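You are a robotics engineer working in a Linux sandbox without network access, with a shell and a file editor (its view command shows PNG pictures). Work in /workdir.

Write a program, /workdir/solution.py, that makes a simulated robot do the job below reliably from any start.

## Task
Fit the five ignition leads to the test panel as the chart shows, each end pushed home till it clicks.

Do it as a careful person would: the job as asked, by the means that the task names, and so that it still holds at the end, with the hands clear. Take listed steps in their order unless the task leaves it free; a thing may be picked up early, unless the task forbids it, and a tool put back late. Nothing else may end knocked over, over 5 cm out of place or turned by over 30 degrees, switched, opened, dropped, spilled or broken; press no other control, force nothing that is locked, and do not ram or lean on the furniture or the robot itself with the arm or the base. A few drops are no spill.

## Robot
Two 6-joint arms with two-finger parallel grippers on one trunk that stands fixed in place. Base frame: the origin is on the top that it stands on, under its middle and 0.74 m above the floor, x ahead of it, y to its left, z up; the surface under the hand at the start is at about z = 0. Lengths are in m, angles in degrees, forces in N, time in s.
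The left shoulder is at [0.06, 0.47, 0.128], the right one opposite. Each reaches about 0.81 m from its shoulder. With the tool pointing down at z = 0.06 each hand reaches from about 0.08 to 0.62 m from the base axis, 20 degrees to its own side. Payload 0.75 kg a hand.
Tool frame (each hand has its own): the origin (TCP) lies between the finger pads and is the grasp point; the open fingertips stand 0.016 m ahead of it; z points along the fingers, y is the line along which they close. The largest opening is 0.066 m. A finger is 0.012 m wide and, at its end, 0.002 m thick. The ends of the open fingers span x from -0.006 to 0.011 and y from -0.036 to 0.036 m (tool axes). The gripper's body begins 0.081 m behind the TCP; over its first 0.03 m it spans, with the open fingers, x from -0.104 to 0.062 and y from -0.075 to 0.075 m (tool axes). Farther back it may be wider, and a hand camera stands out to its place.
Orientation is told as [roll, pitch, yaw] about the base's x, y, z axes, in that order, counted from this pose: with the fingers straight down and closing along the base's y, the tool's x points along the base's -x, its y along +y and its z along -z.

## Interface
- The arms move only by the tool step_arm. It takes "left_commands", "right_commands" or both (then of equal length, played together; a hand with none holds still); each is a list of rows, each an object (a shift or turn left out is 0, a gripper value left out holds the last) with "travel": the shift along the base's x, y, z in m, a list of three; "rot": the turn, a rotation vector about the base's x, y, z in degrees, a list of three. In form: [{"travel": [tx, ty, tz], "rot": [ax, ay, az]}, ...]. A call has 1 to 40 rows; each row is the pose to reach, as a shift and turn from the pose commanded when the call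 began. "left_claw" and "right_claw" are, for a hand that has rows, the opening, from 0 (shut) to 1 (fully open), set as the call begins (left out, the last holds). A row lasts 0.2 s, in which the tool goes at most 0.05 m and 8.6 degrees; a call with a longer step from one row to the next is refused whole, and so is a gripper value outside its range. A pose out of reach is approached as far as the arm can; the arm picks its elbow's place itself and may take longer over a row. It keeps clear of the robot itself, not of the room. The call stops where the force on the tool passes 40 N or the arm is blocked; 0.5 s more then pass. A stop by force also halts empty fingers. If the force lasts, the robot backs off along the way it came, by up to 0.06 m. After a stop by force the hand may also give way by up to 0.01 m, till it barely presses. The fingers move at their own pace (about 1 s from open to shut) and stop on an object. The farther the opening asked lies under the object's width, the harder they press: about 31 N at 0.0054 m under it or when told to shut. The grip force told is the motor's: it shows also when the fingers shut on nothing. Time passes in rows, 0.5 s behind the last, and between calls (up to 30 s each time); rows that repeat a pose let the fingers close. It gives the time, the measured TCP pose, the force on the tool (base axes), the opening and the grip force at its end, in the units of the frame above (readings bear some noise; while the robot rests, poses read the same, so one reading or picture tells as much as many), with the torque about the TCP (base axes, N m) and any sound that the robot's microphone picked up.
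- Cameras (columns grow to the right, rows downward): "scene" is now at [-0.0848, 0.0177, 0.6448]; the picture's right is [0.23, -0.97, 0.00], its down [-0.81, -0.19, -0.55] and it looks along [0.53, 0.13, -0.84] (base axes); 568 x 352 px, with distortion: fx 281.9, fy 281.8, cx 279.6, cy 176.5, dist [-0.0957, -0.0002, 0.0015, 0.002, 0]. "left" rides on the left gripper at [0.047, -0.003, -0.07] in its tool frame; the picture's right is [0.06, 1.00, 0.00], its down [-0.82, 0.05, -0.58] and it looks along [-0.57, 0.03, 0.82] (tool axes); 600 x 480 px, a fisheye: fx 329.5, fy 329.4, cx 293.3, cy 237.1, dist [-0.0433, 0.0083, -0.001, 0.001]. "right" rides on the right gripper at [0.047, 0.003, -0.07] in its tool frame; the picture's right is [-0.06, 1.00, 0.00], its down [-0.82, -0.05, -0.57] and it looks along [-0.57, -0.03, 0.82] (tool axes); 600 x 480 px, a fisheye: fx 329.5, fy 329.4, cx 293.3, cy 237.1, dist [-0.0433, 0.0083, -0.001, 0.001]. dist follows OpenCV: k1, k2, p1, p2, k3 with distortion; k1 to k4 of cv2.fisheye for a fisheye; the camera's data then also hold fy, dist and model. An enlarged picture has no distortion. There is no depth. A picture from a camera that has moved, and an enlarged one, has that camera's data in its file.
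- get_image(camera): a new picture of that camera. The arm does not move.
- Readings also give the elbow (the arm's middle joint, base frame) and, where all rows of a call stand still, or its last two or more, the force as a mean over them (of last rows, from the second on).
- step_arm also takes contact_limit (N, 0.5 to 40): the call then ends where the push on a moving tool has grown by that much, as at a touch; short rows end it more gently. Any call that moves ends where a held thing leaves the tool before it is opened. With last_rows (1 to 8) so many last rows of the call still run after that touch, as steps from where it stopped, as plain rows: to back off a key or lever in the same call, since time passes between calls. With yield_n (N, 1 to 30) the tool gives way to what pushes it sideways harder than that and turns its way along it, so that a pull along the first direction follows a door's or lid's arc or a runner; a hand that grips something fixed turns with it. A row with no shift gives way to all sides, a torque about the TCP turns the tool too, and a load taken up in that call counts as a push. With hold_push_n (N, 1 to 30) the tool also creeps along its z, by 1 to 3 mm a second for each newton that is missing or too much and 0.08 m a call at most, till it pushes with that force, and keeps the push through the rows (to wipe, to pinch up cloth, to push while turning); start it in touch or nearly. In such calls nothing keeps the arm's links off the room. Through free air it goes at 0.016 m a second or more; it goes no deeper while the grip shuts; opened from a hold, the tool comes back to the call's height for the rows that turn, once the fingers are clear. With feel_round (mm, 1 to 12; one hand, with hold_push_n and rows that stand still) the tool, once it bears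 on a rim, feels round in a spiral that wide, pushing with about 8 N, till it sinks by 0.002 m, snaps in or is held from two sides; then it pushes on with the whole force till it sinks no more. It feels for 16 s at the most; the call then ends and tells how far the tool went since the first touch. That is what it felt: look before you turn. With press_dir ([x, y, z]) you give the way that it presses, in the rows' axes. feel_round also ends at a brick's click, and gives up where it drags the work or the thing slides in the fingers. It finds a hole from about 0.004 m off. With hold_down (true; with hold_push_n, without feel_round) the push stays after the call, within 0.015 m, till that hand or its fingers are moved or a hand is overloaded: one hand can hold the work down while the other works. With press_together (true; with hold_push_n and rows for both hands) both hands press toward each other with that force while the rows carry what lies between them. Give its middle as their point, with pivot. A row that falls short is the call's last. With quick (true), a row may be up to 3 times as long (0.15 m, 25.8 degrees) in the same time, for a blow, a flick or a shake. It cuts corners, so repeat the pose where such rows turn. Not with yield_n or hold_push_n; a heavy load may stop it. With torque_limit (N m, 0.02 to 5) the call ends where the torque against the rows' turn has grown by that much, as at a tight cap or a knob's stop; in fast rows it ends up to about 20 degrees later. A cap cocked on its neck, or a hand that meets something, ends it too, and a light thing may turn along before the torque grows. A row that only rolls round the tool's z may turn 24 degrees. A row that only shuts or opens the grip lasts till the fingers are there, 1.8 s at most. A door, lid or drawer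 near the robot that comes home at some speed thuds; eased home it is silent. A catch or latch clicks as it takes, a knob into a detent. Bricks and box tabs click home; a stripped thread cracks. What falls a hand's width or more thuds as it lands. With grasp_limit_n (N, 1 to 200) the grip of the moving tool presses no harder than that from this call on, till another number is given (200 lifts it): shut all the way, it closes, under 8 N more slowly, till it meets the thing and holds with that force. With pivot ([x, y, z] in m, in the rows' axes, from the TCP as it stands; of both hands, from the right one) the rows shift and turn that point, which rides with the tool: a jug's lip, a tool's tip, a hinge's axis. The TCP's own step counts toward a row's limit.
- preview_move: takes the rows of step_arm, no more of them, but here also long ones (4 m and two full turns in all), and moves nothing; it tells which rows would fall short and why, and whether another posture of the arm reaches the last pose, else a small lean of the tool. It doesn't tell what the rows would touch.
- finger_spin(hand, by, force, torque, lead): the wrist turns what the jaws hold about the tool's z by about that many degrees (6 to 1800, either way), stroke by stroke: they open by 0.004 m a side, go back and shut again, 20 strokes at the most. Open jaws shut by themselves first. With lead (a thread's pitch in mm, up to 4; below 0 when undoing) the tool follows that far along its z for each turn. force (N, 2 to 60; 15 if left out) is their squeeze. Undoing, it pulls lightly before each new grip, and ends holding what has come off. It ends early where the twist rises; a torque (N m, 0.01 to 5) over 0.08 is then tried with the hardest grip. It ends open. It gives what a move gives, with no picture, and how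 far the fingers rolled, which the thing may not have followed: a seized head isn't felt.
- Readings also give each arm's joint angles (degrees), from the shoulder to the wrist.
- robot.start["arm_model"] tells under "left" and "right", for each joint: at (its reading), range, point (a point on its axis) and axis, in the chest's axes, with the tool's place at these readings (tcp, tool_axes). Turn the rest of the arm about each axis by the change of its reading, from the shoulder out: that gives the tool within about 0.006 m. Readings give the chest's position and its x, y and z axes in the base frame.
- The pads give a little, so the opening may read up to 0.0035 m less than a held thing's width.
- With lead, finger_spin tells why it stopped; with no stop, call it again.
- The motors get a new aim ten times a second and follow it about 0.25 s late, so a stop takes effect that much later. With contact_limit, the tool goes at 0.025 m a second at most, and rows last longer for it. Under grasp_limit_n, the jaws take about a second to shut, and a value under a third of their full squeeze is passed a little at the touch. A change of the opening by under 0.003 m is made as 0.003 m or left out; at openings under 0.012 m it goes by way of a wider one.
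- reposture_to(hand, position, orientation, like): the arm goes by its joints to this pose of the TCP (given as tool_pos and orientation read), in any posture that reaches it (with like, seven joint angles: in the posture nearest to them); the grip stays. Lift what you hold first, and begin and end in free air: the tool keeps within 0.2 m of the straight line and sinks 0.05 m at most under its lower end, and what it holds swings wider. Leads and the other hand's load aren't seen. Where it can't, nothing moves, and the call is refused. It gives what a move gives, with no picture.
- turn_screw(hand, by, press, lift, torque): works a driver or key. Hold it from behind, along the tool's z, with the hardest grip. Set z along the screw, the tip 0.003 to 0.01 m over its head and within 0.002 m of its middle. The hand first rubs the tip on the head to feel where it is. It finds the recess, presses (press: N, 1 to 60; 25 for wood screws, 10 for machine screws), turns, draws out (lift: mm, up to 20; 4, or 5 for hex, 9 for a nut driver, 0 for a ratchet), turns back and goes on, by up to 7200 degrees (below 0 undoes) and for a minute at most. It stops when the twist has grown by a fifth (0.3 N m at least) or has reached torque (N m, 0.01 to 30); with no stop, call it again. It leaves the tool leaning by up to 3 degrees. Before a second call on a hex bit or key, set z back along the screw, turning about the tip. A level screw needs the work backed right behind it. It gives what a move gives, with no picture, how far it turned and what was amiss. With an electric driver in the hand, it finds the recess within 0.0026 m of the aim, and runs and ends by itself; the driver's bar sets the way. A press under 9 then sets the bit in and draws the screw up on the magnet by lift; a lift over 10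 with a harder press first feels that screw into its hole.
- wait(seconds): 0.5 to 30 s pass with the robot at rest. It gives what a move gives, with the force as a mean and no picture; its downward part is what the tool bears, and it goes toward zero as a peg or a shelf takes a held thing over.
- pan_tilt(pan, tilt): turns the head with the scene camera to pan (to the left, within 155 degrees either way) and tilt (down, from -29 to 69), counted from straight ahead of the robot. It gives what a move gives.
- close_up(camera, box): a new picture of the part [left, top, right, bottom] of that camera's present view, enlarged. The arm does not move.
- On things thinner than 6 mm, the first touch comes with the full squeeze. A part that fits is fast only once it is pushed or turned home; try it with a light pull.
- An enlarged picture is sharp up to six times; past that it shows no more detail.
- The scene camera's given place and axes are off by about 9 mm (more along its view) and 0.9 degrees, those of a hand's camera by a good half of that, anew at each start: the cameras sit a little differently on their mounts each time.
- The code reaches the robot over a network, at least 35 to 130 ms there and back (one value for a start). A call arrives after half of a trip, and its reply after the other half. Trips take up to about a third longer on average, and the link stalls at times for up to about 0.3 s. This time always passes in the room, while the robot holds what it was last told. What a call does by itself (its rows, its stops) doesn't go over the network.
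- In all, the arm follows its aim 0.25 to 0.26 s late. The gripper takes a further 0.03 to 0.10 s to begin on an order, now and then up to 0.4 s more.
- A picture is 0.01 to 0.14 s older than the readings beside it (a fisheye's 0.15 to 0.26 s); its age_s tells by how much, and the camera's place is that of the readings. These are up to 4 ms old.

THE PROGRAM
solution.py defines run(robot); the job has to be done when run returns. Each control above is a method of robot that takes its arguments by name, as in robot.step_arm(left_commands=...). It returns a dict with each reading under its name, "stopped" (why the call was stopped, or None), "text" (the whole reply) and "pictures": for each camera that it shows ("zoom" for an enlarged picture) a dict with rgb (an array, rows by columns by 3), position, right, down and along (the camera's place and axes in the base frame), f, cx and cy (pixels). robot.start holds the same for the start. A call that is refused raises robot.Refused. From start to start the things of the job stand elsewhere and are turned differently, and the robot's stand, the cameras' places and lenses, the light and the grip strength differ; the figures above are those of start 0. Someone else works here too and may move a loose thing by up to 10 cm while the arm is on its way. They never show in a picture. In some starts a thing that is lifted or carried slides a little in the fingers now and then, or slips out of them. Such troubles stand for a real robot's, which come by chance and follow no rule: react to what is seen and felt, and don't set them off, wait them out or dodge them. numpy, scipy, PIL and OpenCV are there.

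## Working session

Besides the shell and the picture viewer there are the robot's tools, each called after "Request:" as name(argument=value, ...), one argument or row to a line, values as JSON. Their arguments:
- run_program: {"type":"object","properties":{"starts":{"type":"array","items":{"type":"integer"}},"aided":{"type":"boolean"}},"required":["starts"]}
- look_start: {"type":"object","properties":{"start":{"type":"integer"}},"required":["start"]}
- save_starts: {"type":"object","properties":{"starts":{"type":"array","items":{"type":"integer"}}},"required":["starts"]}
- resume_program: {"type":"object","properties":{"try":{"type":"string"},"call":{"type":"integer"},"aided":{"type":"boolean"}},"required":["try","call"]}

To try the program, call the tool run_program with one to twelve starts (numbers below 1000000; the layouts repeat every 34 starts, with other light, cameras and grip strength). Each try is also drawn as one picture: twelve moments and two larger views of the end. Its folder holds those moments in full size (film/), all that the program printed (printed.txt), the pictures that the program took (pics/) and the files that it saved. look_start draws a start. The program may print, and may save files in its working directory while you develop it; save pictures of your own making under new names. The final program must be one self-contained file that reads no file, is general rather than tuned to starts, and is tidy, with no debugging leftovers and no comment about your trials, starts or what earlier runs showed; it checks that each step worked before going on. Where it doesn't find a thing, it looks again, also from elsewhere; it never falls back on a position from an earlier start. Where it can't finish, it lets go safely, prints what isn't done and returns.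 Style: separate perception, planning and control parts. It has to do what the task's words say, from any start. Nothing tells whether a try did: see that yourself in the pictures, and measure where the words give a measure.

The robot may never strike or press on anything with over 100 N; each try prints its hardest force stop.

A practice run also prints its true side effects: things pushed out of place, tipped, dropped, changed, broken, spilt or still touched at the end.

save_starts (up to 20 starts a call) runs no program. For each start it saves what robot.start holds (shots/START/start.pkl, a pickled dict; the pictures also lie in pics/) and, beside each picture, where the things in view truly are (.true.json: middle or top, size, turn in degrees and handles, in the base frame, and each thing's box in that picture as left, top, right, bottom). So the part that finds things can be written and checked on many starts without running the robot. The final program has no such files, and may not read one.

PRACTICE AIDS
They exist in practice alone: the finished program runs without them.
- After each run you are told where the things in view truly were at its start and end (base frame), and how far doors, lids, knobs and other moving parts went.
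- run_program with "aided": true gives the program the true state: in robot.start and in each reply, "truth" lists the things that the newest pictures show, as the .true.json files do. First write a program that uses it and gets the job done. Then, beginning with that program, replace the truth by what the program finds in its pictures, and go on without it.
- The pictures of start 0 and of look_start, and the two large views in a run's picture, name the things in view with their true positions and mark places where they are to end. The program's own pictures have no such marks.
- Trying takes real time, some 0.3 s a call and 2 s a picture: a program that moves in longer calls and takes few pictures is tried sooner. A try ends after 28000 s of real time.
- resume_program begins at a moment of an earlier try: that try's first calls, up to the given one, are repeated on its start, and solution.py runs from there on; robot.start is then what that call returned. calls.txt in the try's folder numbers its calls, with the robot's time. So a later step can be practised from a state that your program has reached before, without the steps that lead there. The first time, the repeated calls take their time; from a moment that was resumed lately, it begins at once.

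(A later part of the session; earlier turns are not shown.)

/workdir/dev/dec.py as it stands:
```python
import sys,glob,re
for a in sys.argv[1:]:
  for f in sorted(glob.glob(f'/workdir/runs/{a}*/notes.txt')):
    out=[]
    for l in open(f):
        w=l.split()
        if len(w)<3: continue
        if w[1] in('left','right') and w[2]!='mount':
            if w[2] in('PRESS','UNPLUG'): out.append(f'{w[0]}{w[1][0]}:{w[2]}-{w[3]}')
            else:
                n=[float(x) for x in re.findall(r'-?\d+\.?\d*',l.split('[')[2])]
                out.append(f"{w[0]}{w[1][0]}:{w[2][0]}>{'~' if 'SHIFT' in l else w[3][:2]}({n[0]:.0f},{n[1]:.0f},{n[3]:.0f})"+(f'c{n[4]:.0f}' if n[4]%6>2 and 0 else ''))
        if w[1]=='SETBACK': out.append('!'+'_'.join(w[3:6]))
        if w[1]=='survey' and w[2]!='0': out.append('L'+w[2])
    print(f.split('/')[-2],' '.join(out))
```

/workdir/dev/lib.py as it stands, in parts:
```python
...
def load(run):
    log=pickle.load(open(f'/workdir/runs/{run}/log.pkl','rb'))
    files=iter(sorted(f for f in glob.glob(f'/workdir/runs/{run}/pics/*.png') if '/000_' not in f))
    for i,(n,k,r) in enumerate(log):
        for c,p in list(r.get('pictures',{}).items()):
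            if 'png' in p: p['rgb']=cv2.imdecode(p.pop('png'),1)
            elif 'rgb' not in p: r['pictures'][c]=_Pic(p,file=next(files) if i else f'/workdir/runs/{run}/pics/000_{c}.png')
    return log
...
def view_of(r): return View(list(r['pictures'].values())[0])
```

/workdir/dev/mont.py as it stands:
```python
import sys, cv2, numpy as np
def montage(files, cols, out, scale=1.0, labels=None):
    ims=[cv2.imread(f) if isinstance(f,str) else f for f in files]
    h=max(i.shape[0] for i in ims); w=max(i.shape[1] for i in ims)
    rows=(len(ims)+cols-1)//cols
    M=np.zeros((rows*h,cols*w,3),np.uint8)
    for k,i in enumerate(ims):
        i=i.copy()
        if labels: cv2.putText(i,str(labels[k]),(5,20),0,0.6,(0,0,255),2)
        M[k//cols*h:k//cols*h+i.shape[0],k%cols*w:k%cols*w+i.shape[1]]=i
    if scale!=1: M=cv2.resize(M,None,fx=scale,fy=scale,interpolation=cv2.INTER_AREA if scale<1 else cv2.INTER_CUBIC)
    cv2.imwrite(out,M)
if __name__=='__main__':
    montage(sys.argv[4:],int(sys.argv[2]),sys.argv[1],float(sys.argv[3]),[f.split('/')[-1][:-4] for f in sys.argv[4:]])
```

Request:
run_program(
  starts=[114,47,117,88,57,58,60,61,62,63,65,67],
)

```text
start 114: the program ran to its end; ended at 678 s after 385 calls; force stops 0; side effects: none; picture: runs/031_start114/film.png
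truly, at the start (base frame, m): orange plug lead middle [0.344, 0.196, 0.003]; orange tower plug middle [0.466, 0.223, 0.008], turned -96.0 degrees; spark plug boot middle [0.462, 0.181, 0.009], turned -96.0 degrees; orange plug lead middle [0.136, 0.277, 0.005]; orange tower plug middle [0.26, 0.287, 0.008], turned -95.0 degrees; spark plug boot middle [0.252, 0.232, 0.009], turned -101.0 degrees; orange plug lead middle [0.235, 0.229, 0.003]; orange tower plug middle [0.35, 0.271, 0.008], turned -81.0 degrees; spark plug boot middle [0.358, 0.23, 0.009], turned -80.0 degrees; orange plug lead middle [0.282, -0.4, 0.009]; orange tower plug middle [0.38, -0.474, 0.008], turned 61.0 degrees; spark plug boot middle [0.392, -0.447, 0.008], turned 56.0 degrees; grey coil lead middle [0.294, -0.338, 0.003]; grey tower plug middle [0.407, -0.299, 0.008], turned -80.0 degrees; grey tower plug middle [0.412, -0.32, 0.008], turned -73.0 degrees
truly, at the end (base frame, m): orange plug lead middle [0.223, -0.033, 0.041]; orange tower plug middle [0.324, -0.114, 0.049], turned -91.0 degrees; spark plug boot middle [0.328, 0.043, 0.062], turned -89.0 degrees; orange plug lead middle [0.228, -0.007, 0.058]; orange tower plug middle [0.323, -0.095, 0.088], turned -93.0 degrees; spark plug boot middle [0.327, 0.085, 0.062], turned -89.0 degrees; orange plug lead middle [0.22, -0.066, 0.08]; orange tower plug middle [0.324, -0.135, 0.107], turned -92.0 degrees; spark plug boot middle [0.328, 0.001, 0.062], turned -90.0 degrees; orange plug lead middle [0.209, -0.099, 0.049]; orange tower plug middle [0.324, -0.154, 0.067], turned 90.0 degrees; spark plug boot middle [0.328, -0.041, 0.062], turned 91.0 degrees; grey coil lead middle [0.213, -0.166, 0.055]; grey tower plug middle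 [0.324, -0.213, 0.07], turned -90.0 degrees; grey tower plug middle [0.323, -0.125, 0.078], turned -89.0 degrees; short shaft middle [0.27, -0.767, 0.046], turned -90.0 degrees
All five leads are fitted.
real 962 s, in calls 904 s, cpu 49 s

start 47: the program ran to its end; ended at 582 s after 335 calls; force stops 0; side effects: none; picture: runs/031_start47/film.png
truly, at the start (base frame, m): orange plug lead middle [0.253, 0.232, 0.003]; orange tower plug middle [0.37, 0.187, 0.008], turned -120.0 degrees; spark plug boot middle [0.342, 0.153, 0.009], turned -118.0 degrees; orange plug lead middle [0.202, 0.26, 0.007]; orange tower plug middle [0.32, 0.304, 0.008], turned -80.0 degrees; spark plug boot middle [0.325, 0.236, 0.009], turned -89.0 degrees; orange plug lead middle [0.316, 0.42, 0.003]; orange tower plug middle [0.425, 0.364, 0.008], turned -127.0 degrees; spark plug boot middle [0.4, 0.33, 0.009], turned -127.0 degrees; orange plug lead middle [0.36, -0.443, 0.003]; orange tower plug middle [0.467, -0.382, 0.008], turned -70.0 degrees; spark plug boot middle [0.481, -0.421, 0.009], turned -70.0 degrees; grey coil lead middle [0.121, -0.133, 0.003]; grey tower plug middle [0.23, -0.184, 0.008], turned -125.0 degrees; grey tower plug middle [0.206, -0.219, 0.008], turned -125.0 degrees
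truly, at the end (base frame, m): orange plug lead middle [0.224, -0.034, 0.037]; orange tower plug middle [0.324, -0.114, 0.049], turned -92.0 degrees; spark plug boot middle [0.328, 0.043, 0.062], turned -89.0 degrees; orange plug lead middle [0.229, -0.008, 0.056]; orange tower plug middle [0.324, -0.096, 0.088], turned -92.0 degrees; spark plug boot middle [0.328, 0.085, 0.062], turned -89.0 degrees; orange plug lead middle [0.22, -0.067, 0.077]; orange tower plug middle [0.324, -0.135, 0.107], turned -91.0 degrees; spark plug boot middle [0.328, 0.001, 0.062], turned -90.0 degrees; orange plug lead middle [0.216, -0.095, 0.046]; orange tower plug middle [0.324, -0.154, 0.067], turned -90.0 degrees; spark plug boot middle [0.327, -0.041, 0.062], turned -90.0 degrees; grey coil lead middle [0.213, -0.165, 0.055]; grey tower plug middle [0.323, -0.213, 0.07], turned -90.0 degrees; grey tower plug middle [0.322, -0.125, 0.078], turned -89.0 degrees; short shaft middle [0.27, -0.767, 0.046], turned -90.0 degrees
All five leads are fitted.
real 807 s, in calls 754 s, cpu 44 s

start 117: the program ran to its end; ended at 666 s after 363 calls; force stops 0; side effects: none; picture: runs/031_start117/film.png
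truly, at the start (base frame, m): orange plug lead middle [0.24, 0.258, 0.003]; orange tower plug middle [0.362, 0.245, 0.008], turned -106.0 degrees; spark plug boot middle [0.35, 0.204, 0.009], turned -106.0 degrees; orange plug lead middle [0.348, 0.378, 0.006]; orange tower plug middle [0.44, 0.305, 0.008], turned -135.0 degrees; spark plug boot middle [0.456, 0.324, 0.009], turned -110.0 degrees; orange plug lead middle [0.454, 0.423, 0.003]; orange tower plug middle [0.572, 0.457, 0.008], turned -83.0 degrees; spark plug boot middle [0.578, 0.415, 0.009], turned -85.0 degrees; orange plug lead middle [0.41, -0.219, 0.003]; orange tower plug middle [0.532, -0.231, 0.008], turned -105.0 degrees; spark plug boot middle [0.521, -0.271, 0.009], turned -105.0 degrees; grey coil lead middle [0.297, -0.048, 0.003]; grey tower plug middle [0.41, -0.089, 0.008], turned -120.0 degrees; grey tower plug middle [0.389, -0.125, 0.008], turned -120.0 degrees; short shaft middle [0.37, -0.667, 0.046], turned -90.0 degrees
truly, at the end (base frame, m): orange plug lead middle [0.323, 0.065, 0.041]; orange tower plug middle [0.424, -0.014, 0.049], turned -91.0 degrees; spark plug boot middle [0.427, 0.143, 0.062], turned -89.0 degrees; orange plug lead middle [0.32, 0.031, 0.075]; orange tower plug middle [0.424, -0.036, 0.107], turned -91.0 degrees; spark plug boot middle [0.428, 0.101, 0.062], turned -90.0 degrees; orange plug lead middle [0.329, 0.093, 0.057]; orange tower plug middle [0.424, 0.004, 0.088], turned -91.0 degrees; spark plug boot middle [0.428, 0.185, 0.062], turned -89.0 degrees; orange plug lead middle [0.316, 0.005, 0.05]; orange tower plug middle [0.423, -0.054, 0.067], turned -91.0 degrees; spark plug boot middle [0.427, 0.059, 0.062], turned -90.0 degrees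; grey coil lead middle [0.314, -0.064, 0.054]; grey tower plug middle [0.424, -0.113, 0.07], turned -90.0 degrees; grey tower plug middle [0.424, -0.025, 0.078], turned -90.0 degrees; ball bearing middle [0.245, -0.635, 0.007], turned -90.0 degrees
All five leads are fitted.
real 927 s, in calls 876 s, cpu 47 s

start 88: the program ran to its end; ended at 671 s after 390 calls; force stops 0; side effects: none; picture: runs/031_start88/film.png
truly, at the start (base frame, m): orange plug lead middle [0.273, 0.276, 0.003]; orange tower plug middle [0.394, 0.299, 0.008], turned -89.0 degrees; spark plug boot middle [0.395, 0.257, 0.009], turned -89.0 degrees; orange plug lead middle [0.447, 0.472, 0.007]; orange tower plug middle [0.546, 0.41, 0.008], turned -127.0 degrees; spark plug boot middle [0.522, 0.376, 0.009], turned -126.0 degrees; orange plug lead middle [0.351, 0.41, 0.003]; orange tower plug middle [0.44, 0.495, 0.008], turned -56.0 degrees; spark plug boot middle [0.463, 0.46, 0.009], turned -56.0 degrees; orange plug lead middle [0.325, -0.257, 0.003]; orange tower plug middle [0.445, -0.231, 0.008], turned -87.0 degrees; spark plug boot middle [0.447, -0.273, 0.009], turned -87.0 degrees; grey coil lead middle [0.34, -0.104, 0.003]; grey tower plug middle [0.456, -0.136, 0.008], turned -115.0 degrees; grey tower plug middle [0.438, -0.174, 0.008], turned -115.0 degrees; short shaft middle [0.37, -0.617, 0.046], turned -90.0 degrees
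truly, at the end (base frame, m): orange plug lead middle [0.323, 0.116, 0.039]; orange tower plug middle [0.423, 0.036, 0.049], turned -92.0 degrees; spark plug boot middle [0.428, 0.193, 0.062], turned -89.0 degrees; orange plug lead middle [0.335, 0.143, 0.056]; orange tower plug middle [0.424, 0.054, 0.088], turned -91.0 degrees; spark plug boot middle [0.427, 0.235, 0.062], turned -89.0 degrees; orange plug lead middle [0.32, 0.084, 0.079]; orange tower plug middle [0.424, 0.014, 0.107], turned -91.0 degrees; spark plug boot middle [0.428, 0.151, 0.062], turned -90.0 degrees; orange plug lead middle [0.315, 0.056, 0.049]; orange tower plug middle [0.424, -0.004, 0.067], turned -91.0 degrees; spark plug boot middle [0.427, 0.108, 0.062], turned -88.0 degrees; grey coil lead middle [0.314, -0.014, 0.055]; grey tower plug middle [0.424, -0.063, 0.07], turned -90.0 degrees; grey tower plug middle [0.424, 0.025, 0.078], turned -89.0 degrees; ball bearing middle [0.245, -0.585, 0.007], turned -90.0 degrees
Setback at socket 3: the plug is no longer where it was seen
Setback at socket 3: the plug is no longer where it was seen
All five leads are fitted.
real 946 s, in calls 874 s, cpu 58 s

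start 57: the program ran to its end; ended at 646 s after 353 calls; force stops 0; side effects: none; picture: runs/031_start57/film.png
truly, at the start (base frame, m): orange plug lead middle [0.439, 0.156, 0.003]; orange tower plug middle [0.554, 0.198, 0.008], turned -80.0 degrees; spark plug boot middle [0.562, 0.156, 0.009], turned -80.0 degrees; orange plug lead middle [0.426, 0.362, 0.003]; orange tower plug middle [0.547, 0.339, 0.008], turned -111.0 degrees; spark plug boot middle [0.532, 0.3, 0.009], turned -111.0 degrees; orange plug lead middle [0.26, 0.385, 0.003]; orange tower plug middle [0.375, 0.346, 0.008], turned -118.0 degrees; spark plug boot middle [0.366, 0.326, 0.009], turned -110.0 degrees; orange plug lead middle [0.413, -0.437, 0.003]; orange tower plug middle [0.534, -0.416, 0.008], turned -90.0 degrees; spark plug boot middle [0.534, -0.458, 0.009], turned -90.0 degrees; grey coil lead middle [0.439, -0.289, 0.003]; grey tower plug middle [0.559, -0.3, 0.008], turned -105.0 degrees; grey tower plug middle [0.548, -0.34, 0.008], turned -105.0 degrees
truly, at the end (base frame, m): orange plug lead middle [0.32, -0.068, 0.079]; orange tower plug middle [0.424, -0.135, 0.107], turned -92.0 degrees; spark plug boot middle [0.428, 0.001, 0.062], turned -90.0 degrees; orange plug lead middle [0.328, -0.007, 0.058]; orange tower plug middle [0.423, -0.095, 0.088], turned -93.0 degrees; spark plug boot middle [0.428, 0.085, 0.062], turned -89.0 degrees; orange plug lead middle [0.322, -0.034, 0.042]; orange tower plug middle [0.423, -0.114, 0.049], turned -92.0 degrees; spark plug boot middle [0.427, 0.043, 0.062], turned -89.0 degrees; orange plug lead middle [0.316, -0.095, 0.046]; orange tower plug middle [0.424, -0.154, 0.067], turned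 -91.0 degrees; spark plug boot middle [0.428, -0.041, 0.062], turned -89.0 degrees; grey coil lead middle [0.313, -0.168, 0.057]; grey tower plug middle [0.424, -0.213, 0.07], turned -91.0 degrees; grey tower plug middle [0.424, -0.125, 0.078], turned -89.0 degrees; ball bearing middle [0.245, -0.735, 0.007], turned -90.0 degrees
Setback at socket 3: the plug cannot be gripped where it lies
All five leads are fitted.
real 871 s, in calls 819 s, cpu 49 s

start 58: the program ran to its end; ended at 970 s after 531 calls; force stops 0; side effects: none; picture: runs/031_start58/film.png
truly, at the start (base frame, m): orange plug lead middle [0.105, 0.22, 0.003]; orange tower plug middle [0.217, 0.169, 0.008], turned -124.0 degrees; spark plug boot middle [0.193, 0.134, 0.009], turned -124.0 degrees; orange plug lead middle [0.242, 0.212, 0.007]; orange tower plug middle [0.339, 0.271, 0.008], turned -53.0 degrees; spark plug boot middle [0.364, 0.237, 0.009], turned -53.0 degrees; orange plug lead middle [0.344, 0.201, 0.008]; orange tower plug middle [0.435, 0.274, 0.008], turned -57.0 degrees; spark plug boot middle [0.458, 0.238, 0.009], turned -58.0 degrees; orange plug lead middle [0.309, -0.364, 0.003]; orange tower plug middle [0.417, -0.422, 0.008], turned -128.0 degrees; spark plug boot middle [0.391, -0.455, 0.009], turned -128.0 degrees; grey coil lead middle [0.106, -0.25, 0.003]; grey tower plug middle [0.224, -0.275, 0.008], turned -112.0 degrees; grey tower plug middle [0.208, -0.314, 0.008], turned -112.0 degrees
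truly, at the end (base frame, m): orange plug lead middle [0.228, -0.006, 0.064]; orange tower plug middle [0.324, -0.096, 0.088], turned -92.0 degrees; spark plug boot middle [0.328, 0.085, 0.062], turned -89.0 degrees; orange plug lead middle [0.225, -0.039, 0.039]; orange tower plug middle [0.324, -0.114, 0.049], turned -91.0 degrees; spark plug boot middle [0.328, 0.043, 0.062], turned -90.0 degrees; orange plug lead middle [0.304, 0.074, 0.085]; orange tower plug middle [0.37, 0.15, 0.033], turned 162.0 degrees; spark plug boot middle [0.371, 0.148, 0.017], turned 140.0 degrees; orange plug lead middle [0.217, -0.094, 0.046]; orange tower plug middle [0.324, -0.154, 0.067], turned -90.0 degrees; spark plug boot middle [0.328, -0.041, 0.062], turned -89.0 degrees; grey coil lead middle [0.213, -0.166, 0.054]; grey tower plug middle [0.324, -0.213, 0.07], turned -91.0 degrees; grey tower plug middle [0.324, -0.125, 0.078], turned -88.0 degrees; short shaft middle [0.27, -0.767, 0.046], turned -90.0 degrees
Setback at socket 4: the plug is no longer where it was seen
Setback at socket 4: the plug is no longer where it was seen
Setback at socket white: the fingers have not caught the plug alone
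Setback at socket 3: no plug for it is seen that can be gripped
Setback at socket 3: no plug for it is seen that can be gripped
Setback at socket 3: no plug for it is seen that can be gripped
Setback at socket 3: no plug for it is seen that can be gripped
Setback at socket 3: the plug is no longer where it was seen
Setback at socket 3: no plug for it is seen that can be gripped
Setback at socket 3: no plug for it is seen that can be gripped
Setback at socket 3: no plug for it is seen that can be gripped
Setback at socket 3: no plug for it is seen that can be gripped
Setback at socket 3: no plug for it is seen that can be gripped
Setback at socket 3: no plug for it is seen that can be gripped
Setback at socket 3: no plug for it is seen that can be gripped
Not done: no plug is home in 3, yellow.
real 1165 s, in calls 1069 s, cpu 83 s

start 60: the program ran to its end; ended at 657 s after 371 calls; force stops 0; side effects: none; picture: runs/031_start60/film.png
truly, at the start (base frame, m): orange plug lead middle [0.168, 0.128, 0.006]; orange tower plug middle [0.257, 0.213, 0.007], turned -55.0 degrees; spark plug boot middle [0.274, 0.186, 0.009], turned -52.0 degrees; orange plug lead middle [0.257, 0.167, 0.003]; orange tower plug middle [0.353, 0.249, 0.008], turned -58.0 degrees; spark plug boot middle [0.368, 0.21, 0.009], turned -55.0 degrees; orange plug lead middle [0.353, 0.382, 0.003]; orange tower plug middle [0.469, 0.343, 0.008], turned -118.0 degrees; spark plug boot middle [0.45, 0.306, 0.009], turned -118.0 degrees; orange plug lead middle [0.297, -0.314, 0.003]; orange tower plug middle [0.42, -0.321, 0.008], turned -103.0 degrees; spark plug boot middle [0.41, -0.362, 0.009], turned -103.0 degrees; grey coil lead middle [0.232, -0.229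, 0.003]; grey tower plug middle [0.353, -0.232, 0.008], turned -101.0 degrees; grey tower plug middle [0.345, -0.273, 0.008], turned -101.0 degrees
truly, at the end (base frame, m): orange plug lead middle [0.223, 0.016, 0.039]; orange tower plug middle [0.324, -0.064, 0.049], turned -91.0 degrees; spark plug boot middle [0.328, 0.093, 0.062], turned -89.0 degrees; orange plug lead middle [0.22, -0.017, 0.076]; orange tower plug middle [0.324, -0.085, 0.107], turned -91.0 degrees; spark plug boot middle [0.328, 0.051, 0.062], turned -90.0 degrees; orange plug lead middle [0.229, 0.042, 0.056]; orange tower plug middle [0.324, -0.045, 0.088], turned -92.0 degrees; spark plug boot middle [0.327, 0.135, 0.062], turned -89.0 degrees; orange plug lead middle [0.217, -0.044, 0.048]; orange tower plug middle [0.324, -0.104, 0.067], turned -91.0 degrees; spark plug boot middle [0.328, 0.009, 0.062], turned -90.0 degrees; grey coil lead middle [0.213, -0.117, 0.058]; grey tower plug middle [0.324, -0.163, 0.07], turned -91.0 degrees; grey tower plug middle [0.324, -0.075, 0.078], turned -90.0 degrees; short shaft middle [0.27, -0.717, 0.046], turned -90.0 degrees
Setback at socket 4: the right arm has no clear way
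Setback at socket coil: the right arm has no clear way
All five leads are fitted.
real 908 s, in calls 843 s, cpu 58 s

start 61: the program ran to its end; ended at 550 s after 313 calls; force stops 0; side effects: none; picture: runs/031_start61/film.png
truly, at the start (base frame, m): orange plug lead middle [0.332, 0.318, 0.006]; orange tower plug middle [0.453, 0.289, 0.007], turned -113.0 degrees; spark plug boot middle [0.427, 0.239, 0.011], turned -120.0 degrees; orange plug lead middle [0.333, 0.305, 0.01]; orange tower plug middle [0.394, 0.407, 0.014], turned 154.0 degrees; spark plug boot middle [0.442, 0.35, 0.009], turned 108.0 degrees; orange plug lead middle [0.393, 0.429, 0.003]; orange tower plug middle [0.495, 0.497, 0.008], turned -66.0 degrees; spark plug boot middle [0.512, 0.459, 0.009], turned -66.0 degrees; orange plug lead middle [0.18, -0.245, 0.003]; orange tower plug middle [0.294, -0.291, 0.008], turned -122.0 degrees; spark plug boot middle [0.271, -0.327, 0.009], turned -122.0 degrees; grey coil lead middle [0.389, -0.253, 0.003]; grey tower plug middle [0.496, -0.197, 0.008], turned -73.0 degrees; grey tower plug middle [0.509, -0.237, 0.008], turned -73.0 degrees; short shaft middle [0.32, -0.667, 0.046], turned -90.0 degrees
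truly, at the end (base frame, m): orange plug lead middle [0.273, 0.069, 0.04]; orange tower plug middle [0.373, -0.014, 0.049], turned -92.0 degrees; spark plug boot middle [0.378, 0.143, 0.062], turned -89.0 degrees; orange plug lead middle [0.278, 0.089, 0.057]; orange tower plug middle [0.374, 0.005, 0.088], turned -92.0 degrees; spark plug boot middle [0.377, 0.185, 0.062], turned -89.0 degrees; orange plug lead middle [0.27, 0.035, 0.079]; orange tower plug middle [0.374, -0.036, 0.107], turned -91.0 degrees; spark plug boot middle [0.378, 0.101, 0.062], turned -90.0 degrees; orange plug lead middle [0.267, 0.005, 0.046]; orange tower plug middle [0.374, -0.054, 0.067], turned -91.0 degrees; spark plug boot middle [0.377, 0.059, 0.062], turned -89.0 degrees; grey coil lead middle [0.263, -0.066, 0.055]; grey tower plug middle [0.374, -0.113, 0.07], turned -91.0 degrees; grey tower plug middle [0.373, -0.025, 0.078], turned -89.0 degrees; short shaft middle [0.32, -0.667, 0.046], turned -90.0 degrees
All five leads are fitted.
real 816 s, in calls 761 s, cpu 43 s

start 62: the program ran to its end; ended at 2235 s after 1262 calls; force stops 0; side effects: none; picture: runs/031_start62/film.png
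truly, at the start (base frame, m): orange plug lead middle [0.256, 0.241, 0.003]; orange tower plug middle [0.367, 0.196, 0.008], turned -124.0 degrees; spark plug boot middle [0.35, 0.158, 0.009], turned -122.0 degrees; orange plug lead middle [0.335, 0.232, 0.013]; orange tower plug middle [0.434, 0.298, 0.008], turned -63.0 degrees; spark plug boot middle [0.453, 0.261, 0.009], turned -61.0 degrees; orange plug lead middle [0.201, 0.349, 0.003]; orange tower plug middle [0.3, 0.419, 0.008], turned -64.0 degrees; spark plug boot middle [0.32, 0.384, 0.009], turned -66.0 degrees; orange plug lead middle [0.233, -0.312, 0.006]; orange tower plug middle [0.343, -0.362, 0.01], turned -125.0 degrees; spark plug boot middle [0.322, -0.401, 0.008], turned -127.0 degrees; grey coil lead middle [0.326, -0.319, 0.003]; grey tower plug middle [0.446, -0.302, 0.008], turned -94.0 degrees; grey tower plug middle [0.443, -0.355, 0.008], turned -94.0 degrees
truly, at the end (base frame, m): orange plug lead middle [0.263, 0.353, 0.006]; orange tower plug middle [0.373, 0.403, 0.007], turned -67.0 degrees; spark plug boot middle [0.287, 0.473, 0.008], turned -12.0 degrees; orange plug lead middle [0.227, -0.038, 0.047]; orange tower plug middle [0.324, -0.114, 0.049], turned -91.0 degrees; spark plug boot middle [0.328, 0.043, 0.062], turned -89.0 degrees; orange plug lead middle [0.226, -0.007, 0.061]; orange tower plug middle [0.324, -0.095, 0.088], turned -93.0 degrees; spark plug boot middle [0.328, 0.085, 0.062], turned -89.0 degrees; orange plug lead middle [0.216, -0.094, 0.046]; orange tower plug middle [0.323, -0.154, 0.067], turned -91.0 degrees; spark plug boot middle [0.328, -0.041, 0.062], turned -89.0 degrees; grey coil lead middle [0.232, -0.158, 0.045]; grey tower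 plug middle [0.324, -0.213, 0.07], turned 90.0 degrees; grey tower plug middle [0.345, -0.173, 0.086], turned 52.0 degrees; short shaft middle [0.27, -0.767, 0.046], turned -90.0 degrees
Setback at socket middle: no plug for it is seen that can be gripped
Setback at socket middle: no plug for it is seen that can be gripped
Setback at socket middle: no plug for it is seen that can be gripped
Setback at socket middle: no plug for it is seen that can be gripped
Setback at socket middle: no plug for it is seen that can be gripped
Setback at socket middle: no plug for it is seen that can be gripped
Setback at socket middle: no plug for it is seen that can be gripped
Setback at socket middle: no plug for it is seen that can be gripped
Setback at socket middle: no plug for it is seen that can be gripped
Setback at socket middle: no plug for it is seen that can be gripped
Setback at socket 3: the plug is no longer where it was seen
Setback at socket 3: the plug is no longer where it was seen
Not done: no plug is home in middle, 3, yellow.
real 2670 s, in calls 2454 s, cpu 209 s

start 63: the program ran to its end; ended at 1012 s after 575 calls; force stops 2, the hardest at 50 N; side effects: none; picture: runs/031_start63/film.png
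truly, at the start (base frame, m): orange plug lead middle [0.234, 0.24, 0.007]; orange tower plug middle [0.349, 0.201, 0.007], turned -118.0 degrees; spark plug boot middle [0.332, 0.164, 0.008], turned -118.0 degrees; orange plug lead middle [0.104, 0.292, 0.005]; orange tower plug middle [0.227, 0.282, 0.008], turned -104.0 degrees; spark plug boot middle [0.215, 0.243, 0.009], turned -103.0 degrees; orange plug lead middle [0.251, 0.306, 0.004]; orange tower plug middle [0.365, 0.317, 0.008], turned -80.0 degrees; spark plug boot middle [0.372, 0.276, 0.009], turned -80.0 degrees; orange plug lead middle [0.274, -0.446, 0.003]; orange tower plug middle [0.383, -0.389, 0.008], turned -72.0 degrees; spark plug boot middle [0.396, -0.429, 0.009], turned -72.0 degrees; grey coil lead middle [0.238, -0.227, 0.003]; grey tower plug middle [0.351, -0.272, 0.008], turned -121.0 degrees; grey tower plug middle [0.329, -0.307, 0.008], turned -121.0 degrees
truly, at the end (base frame, m): orange plug lead middle [0.236, -0.021, 0.053]; orange tower plug middle [0.322, -0.114, 0.049], turned -90.0 degrees; spark plug boot middle [0.328, 0.043, 0.062], turned -89.0 degrees; orange plug lead middle [0.223, -0.006, 0.06]; orange tower plug middle [0.324, -0.095, 0.089], turned -92.0 degrees; spark plug boot middle [0.328, 0.085, 0.062], turned -89.0 degrees; orange plug lead middle [0.222, -0.06, 0.096]; orange tower plug middle [0.323, -0.135, 0.107], turned -92.0 degrees; spark plug boot middle [0.328, 0.001, 0.062], turned -90.0 degrees; orange plug lead middle [0.222, -0.092, 0.073]; orange tower plug middle [0.324, -0.154, 0.067], turned -92.0 degrees; spark plug boot middle [0.327, -0.041, 0.062], turned -90.0 degrees; grey coil lead middle [0.213, -0.167, 0.058]; grey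 tower plug middle [0.324, -0.213, 0.07], turned -91.0 degrees; grey tower plug middle [0.324, -0.125, 0.078], turned -89.0 degrees; short shaft middle [0.27, -0.767, 0.046], turned -90.0 degrees
Sockets 2 and blue seem to hold two different leads.
Setback at socket coil: the fingers have not caught the plug alone
Letting go where the hand is: the left arm was stopped in row 4 (left hand): the force on the tool passed its limit at 49 N (the readings are from after the stop); the commanded pose is now the measured one
Setback at socket 1: the plug is not seen between the fingers
All five leads are fitted.
real 1599 s, in calls 1512 s, cpu 76 s

start 65: the program ran to its end; ended at 666 s after 366 calls; force stops 0; side effects: none; picture: runs/031_start65/film.png
truly, at the start (base frame, m): orange plug lead middle [0.444, 0.334, 0.01]; orange tower plug middle [0.567, 0.35, 0.008], turned -113.0 degrees; spark plug boot middle [0.55, 0.311, 0.009], turned -114.0 degrees; orange plug lead middle [0.361, 0.315, 0.003]; orange tower plug middle [0.449, 0.401, 0.008], turned -55.0 degrees; spark plug boot middle [0.473, 0.366, 0.009], turned -55.0 degrees; orange plug lead middle [0.387, 0.589, 0.003]; orange tower plug middle [0.509, 0.576, 0.008], turned -106.0 degrees; spark plug boot middle [0.498, 0.536, 0.009], turned -106.0 degrees; orange plug lead middle [0.436, -0.218, 0.003]; orange tower plug middle [0.54, -0.152, 0.008], turned -67.0 degrees; spark plug boot middle [0.556, -0.191, 0.009], turned -67.0 degrees; grey coil lead middle [0.278, -0.103, 0.003]; grey tower plug middle [0.395, -0.137, 0.008], turned -116.0 degrees; grey tower plug middle [0.376, -0.175, 0.008], turned -116.0 degrees; short shaft middle [0.37, -0.617, 0.046], turned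 -90.0 degrees
truly, at the end (base frame, m): orange plug lead middle [0.319, 0.08, 0.073]; orange tower plug middle [0.423, 0.014, 0.107], turned -90.0 degrees; spark plug boot middle [0.428, 0.151, 0.062], turned -90.0 degrees; orange plug lead middle [0.325, 0.117, 0.036]; orange tower plug middle [0.424, 0.036, 0.049], turned -91.0 degrees; spark plug boot middle [0.428, 0.193, 0.062], turned -89.0 degrees; orange plug lead middle [0.331, 0.142, 0.052]; orange tower plug middle [0.424, 0.054, 0.088], turned -92.0 degrees; spark plug boot middle [0.428, 0.235, 0.062], turned -89.0 degrees; orange plug lead middle [0.316, 0.057, 0.05]; orange tower plug middle [0.424, -0.004, 0.067], turned -92.0 degrees; spark plug boot middle [0.428, 0.109, 0.062], turned -89.0 degrees; grey coil lead middle [0.313, -0.014, 0.055]; grey tower plug middle [0.423, -0.063, 0.07], turned -90.0 degrees; grey tower plug middle [0.424, 0.025, 0.078], turned -89.0 degrees; ball bearing middle [0.245, -0.585, 0.007], turned -90.0 degrees
All five leads are fitted.
real 919 s, in calls 854 s, cpu 54 s

start 67: the program ran to its end; ended at 582 s after 332 calls; force stops 0; side effects: none; picture: runs/031_start67/film.png
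truly, at the start (base frame, m): orange plug lead middle [0.387, 0.317, 0.003]; orange tower plug middle [0.511, 0.322, 0.008], turned -103.0 degrees; spark plug boot middle [0.502, 0.281, 0.009], turned -103.0 degrees; orange plug lead middle [0.261, 0.365, 0.003]; orange tower plug middle [0.381, 0.37, 0.008], turned -96.0 degrees; spark plug boot middle [0.383, 0.353, 0.009], turned -87.0 degrees; orange plug lead middle [0.409, 0.407, 0.003]; orange tower plug middle [0.528, 0.434, 0.008], turned -87.0 degrees; spark plug boot middle [0.532, 0.398, 0.009], turned -84.0 degrees; orange plug lead middle [0.427, -0.232, 0.003]; orange tower plug middle [0.55, -0.234, 0.008], turned -101.0 degrees; spark plug boot middle [0.542, -0.275, 0.009], turned -101.0 degrees; grey coil lead middle [0.241, -0.226, 0.003]; grey tower plug middle [0.331, -0.145, 0.008], turned -58.0 degrees; grey tower plug middle [0.354, -0.181, 0.008], turned -58.0 degrees; short shaft middle [0.37, -0.667, 0.046], turned -90.0 degrees
truly, at the end (base frame, m): orange plug lead middle [0.324, 0.067, 0.034]; orange tower plug middle [0.424, -0.014, 0.049], turned -91.0 degrees; spark plug boot middle [0.427, 0.143, 0.062], turned -89.0 degrees; orange plug lead middle [0.329, 0.093, 0.055]; orange tower plug middle [0.424, 0.005, 0.088], turned -92.0 degrees; spark plug boot middle [0.428, 0.185, 0.062], turned -89.0 degrees; orange plug lead middle [0.32, 0.032, 0.075]; orange tower plug middle [0.424, -0.036, 0.107], turned -91.0 degrees; spark plug boot middle [0.428, 0.101, 0.062], turned -90.0 degrees; orange plug lead middle [0.316, 0.005, 0.05]; orange tower plug middle [0.424, -0.054, 0.067], turned -91.0 degrees; spark plug boot middle [0.427, 0.059, 0.062], turned -90.0 degrees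; grey coil lead middle [0.313, -0.065, 0.055]; grey tower plug middle [0.424, -0.113, 0.07], turned -90.0 degrees; grey tower plug middle [0.424, -0.025, 0.078], turned -89.0 degrees; ball bearing middle [0.245, -0.635, 0.007], turned -90.0 degrees
All five leads are fitted.
real 798 s, in calls 749 s, cpu 42 s
```

```bash
cd /workdir; python dev/dec.py 031_start58 031_start62 031_start63 031_start88 031_start60 031_start57 | cut -c1-1900; cat dev/dump.py; ls runs/031_start58/pics | wc -l
```

```text
031_start58 [35]l:b>2(64,382,39) [68]l:o>bl(-58,320,50) [104]r:o>gr(108,-314,-38) [130]r:b>4(-51,-202,-44) !plug_is_no [138]r:b>4(-51,-202,-44) !plug_is_no [146]r:b>4(-48,-204,-44) [179]r:g>co(-85,-152,-19) [204]r:g>mi(-80,-233,-54) [232]l:b>1(-110,244,-33) [259]l:o>wh(-53,316,24) !fingers_have_not [273]l:o>wh(-20,331,29) L1 L2 L3 !plug_for_it L1 L2 L3 !plug_for_it L1 L2 L3 !plug_for_it L1 L2 L3 !plug_for_it L1 L2 L3 [398]l:o>~(-6,24,10) !plug_is_no L1 L2 L3 !plug_for_it L1 L2 L3 !plug_for_it L1 L2 L3 !plug_for_it L1 L2 L3 !plug_for_it L1 L2 L3 !plug_for_it L1 L2 L3 !plug_for_it L1 L2 L3 !plug_for_it
031_start62 [35]l:b>2(155,402,28) [65]l:o>bl(-66,390,62) [120]r:o>gr(35,-253,-35) [147]r:b>4(-50,-224,-51) L1 L2 L3 [192]r:g>~(11,-140,-59) L1 L2 L3 [222]r:g>co(-107,-181,-82) L1 L2 L3 [261]r:UNPLUG-coil L1 L2 L3 [297]r:g>co(-35,-170,-55) L1 L2 L3 [337]r:UNPLUG-coil L1 L2 L3 [373]r:g>co(-53,-171,-59) L1 L2 L3 !plug_for_it L1 L2 L3 !plug_for_it L1 L2 L3 !plug_for_it L1 L2 L3 !plug_for_it L1 L2 L3 !plug_for_it L1 L2 L3 !plug_for_it L1 L2 L3 !plug_for_it L1 L2 L3 !plug_for_it L1 L2 L3 !plug_for_it L1 L2 L3 !plug_for_it L1 L2 L3 [593]l:b>1(51,276,-15) L1 L2 L3 [635]l:UNPLUG-1 L1 L2 L3 [673]l:o>~(-10,336,-24) L1 L2 L3 [706]l:b>1(21,525,27) L1 L2 L3 [746]l:UNPLUG-1 L1 L2 L3 [784]l:b>1(-3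,436,28) L1 L2 L3 [825]l:o>wh(-93,371,58) L1 L2 L3 [868]l:o>~(54,586,16) L1 L2 L3 [899]l:o>~(64,564,30) L1 L2 L3 [930]l:o>~(62,540,31) L1 L2 L3 [961]l:o>~(62,592,31) L1 L2 L3 [992]l:b>3(-6,637,68) L1 L2 L3 [1037]l:UNPLUG-3 L1 L2 L3 [1078]l:o>~(-1,354,-14) L1 L2 L3 [1108]l:o>~(60,562,31) L1 L2 L3 [1139]l:o>~(63,542,29) L1 L2 L3 [1170]l:o>~(61,594,34) L1 L2 L3 [1201]l:b>3(-34,649,77) !plug_is_no L1 L2 L3 [1224]l:b>3(-34,650,77) !plug_is_no L1 L2 L3 [1247]l:o>~(64,564,27)
031_start63 [34]l:b>2(30,275,-27) [63]l:o>bl(-1,324,26) [91]l:UNPLUG-blue [122]l:o>bl(-74,274,78) [177]r:PRESS-blue [191]r:o>gr(74,-259,18) [216]r:b>4(-67,-174,-41) [248]r:g>~(20,-196,-32) !fingers_have_not [262]r:g>~(18,-198,-32) [278]r:g>co(37,-166,6) [304]r:g>mi(-76,-230,-53) [332]l:o>~(-112,261,67) L1 [355]l:o>~(-0,441,51) [375]l:o>~(43,436,30) L1 [397]l:b>1(-96,95,-64) !plug_is_not [425]l:b>1(-116,68,-68) L1 L2 L3 [468]l:o>wh(15,414,25) [499]l:b>3(74,399,16) [533]l:o>ye(-92,336,78)
031_start88 [34]l:b>2(-0,234,3) [62]l:o>bl(-24,285,34) [90]r:o>gr(40,-256,2) [117]r:b>4(-45,-219,-43) [160]r:g>~(32,-211,-29) [176]r:g>co(52,-175,8) [204]r:g>mi(-64,-234,-48) [236]l:b>1(107,330,-39) [266]l:o>wh(41,411,34) L1 [297]l:b>3(-76,370,60) !plug_is_no L1 [309]l:b>3(-75,376,61) !plug_is_no L1 [321]l:o>~(-80,378,50) [339]l:b>3(46,420,13) [366]l:o>ye(-91,286,60)
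031_start60 [32]l:b>2(-28,282,37) L1 [63]l:o>bl(-58,306,39) [94]r:o>gr(114,-252,-13) [119]r:b>4(-86,-216,-51) !right_arm_has [135]r:b>4(-85,-229,-60) [171]r:g>co(47,-162,-10) !right_arm_has [185]r:g>co(57,-169,-19) [211]r:g>mi(-38,-214,-37) [238]l:b>1(150,369,-25) [265]l:o>wh(-79,366,55) [295]l:o>~(44,338,33) [313]l:b>3(74,299,-5) [344]l:o>ye(-104,314,66)
031_start57 [31]l:b>2(-32,443,-18) [62]l:o>bl(-104,347,64) [96]r:o>gr(130,-292,-1) [123]r:b>4(-111,-246,-68) [152]r:g>co(155,-181,-14) [179]r:g>mi(-42,-215,-40) [207]l:b>1(135,416,-18) [237]l:o>wh(-47,356,43) [266]l:b>3(169,288,9) !plug_cannot_be [276]l:o>~(151,328,10) [292]l:b>3(71,319,-1) [326]l:o>ye(-110,287,66)
import sys; sys.path.insert(0,'/workdir/dev')
from lib import *
import lib
lib.note=lambda *a:None
# replays runs and saves every survey's pictures, for work on the survey without the robot
os.makedirs('/workdir/dev/sv',exist_ok=True)
_bp=Lookout.bench_pictures
for run in sys.argv[1:]:
    R=Replay(run); job=Job(R)
    def bp(self,arm,look):
        P=_bp(self,arm,look)
        pickle.dump(dict(pics=[({k:v for k,v in dict(v.picture).items() if k!='rgb'},v.pose.p,v.pose.R,cv2.imencode('.png',h)[1]) for v,h in P],panel=(self.room.panel.p,self.room.panel.R),plugged=dict(self.room.plugged),look=look),open(f'/workdir/dev/sv/{run}_{R.i:03d}.pkl','wb'))
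        return P
    Lookout.bench_pictures=bp
    try: job.prepare(); job.work()
    except (Done,Setback) as e: print(e)
    print(run,R.i,len(R.log))
472
```

```bash
cd /workdir; cat > dev/svp.py <<'EOF'
import sys; sys.path.insert(0,'/workdir/dev')
from lib import *
# svp.py cols run:callL,callR ... : the last scene survey picture (left or right half) at or before these calls
ims=[];lab=[]
for spec in sys.argv[2:]:
    run,sel=spec.split(':'); log=load(run)
    halves=[i for i in range(1,len(log)-1) if all(log[j][0]=='close_up' and log[j][1]['camera']=='scene' and log[j][1]['box'][3]-log[j][1]['box'][1]>200 for j in(i,i+1))]
    for part in sel.split(','):
        k=part.endswith('r'); i=max(h for h in halves if h<=int(part.rstrip('r')))+k
        im=view_of(log[i][2]).rgb[:,:,::-1]
        ims.append(cv2.resize(im[30:300,0:400] if k else im[30:300,160:560],None,fx=1.25,fy=1.25,interpolation=cv2.INTER_CUBIC)); lab.append(f'{run[9:]}:{i}')
montage(ims,int(sys.argv[1]),'/workdir/view/m1.png',1.0,lab)
EOF
python dev/svp.py 3 031_start58:35,68,104,232,259,320 031_start62:120r,147r,192r,222r,261r,297r
```

```text
(no output)
```

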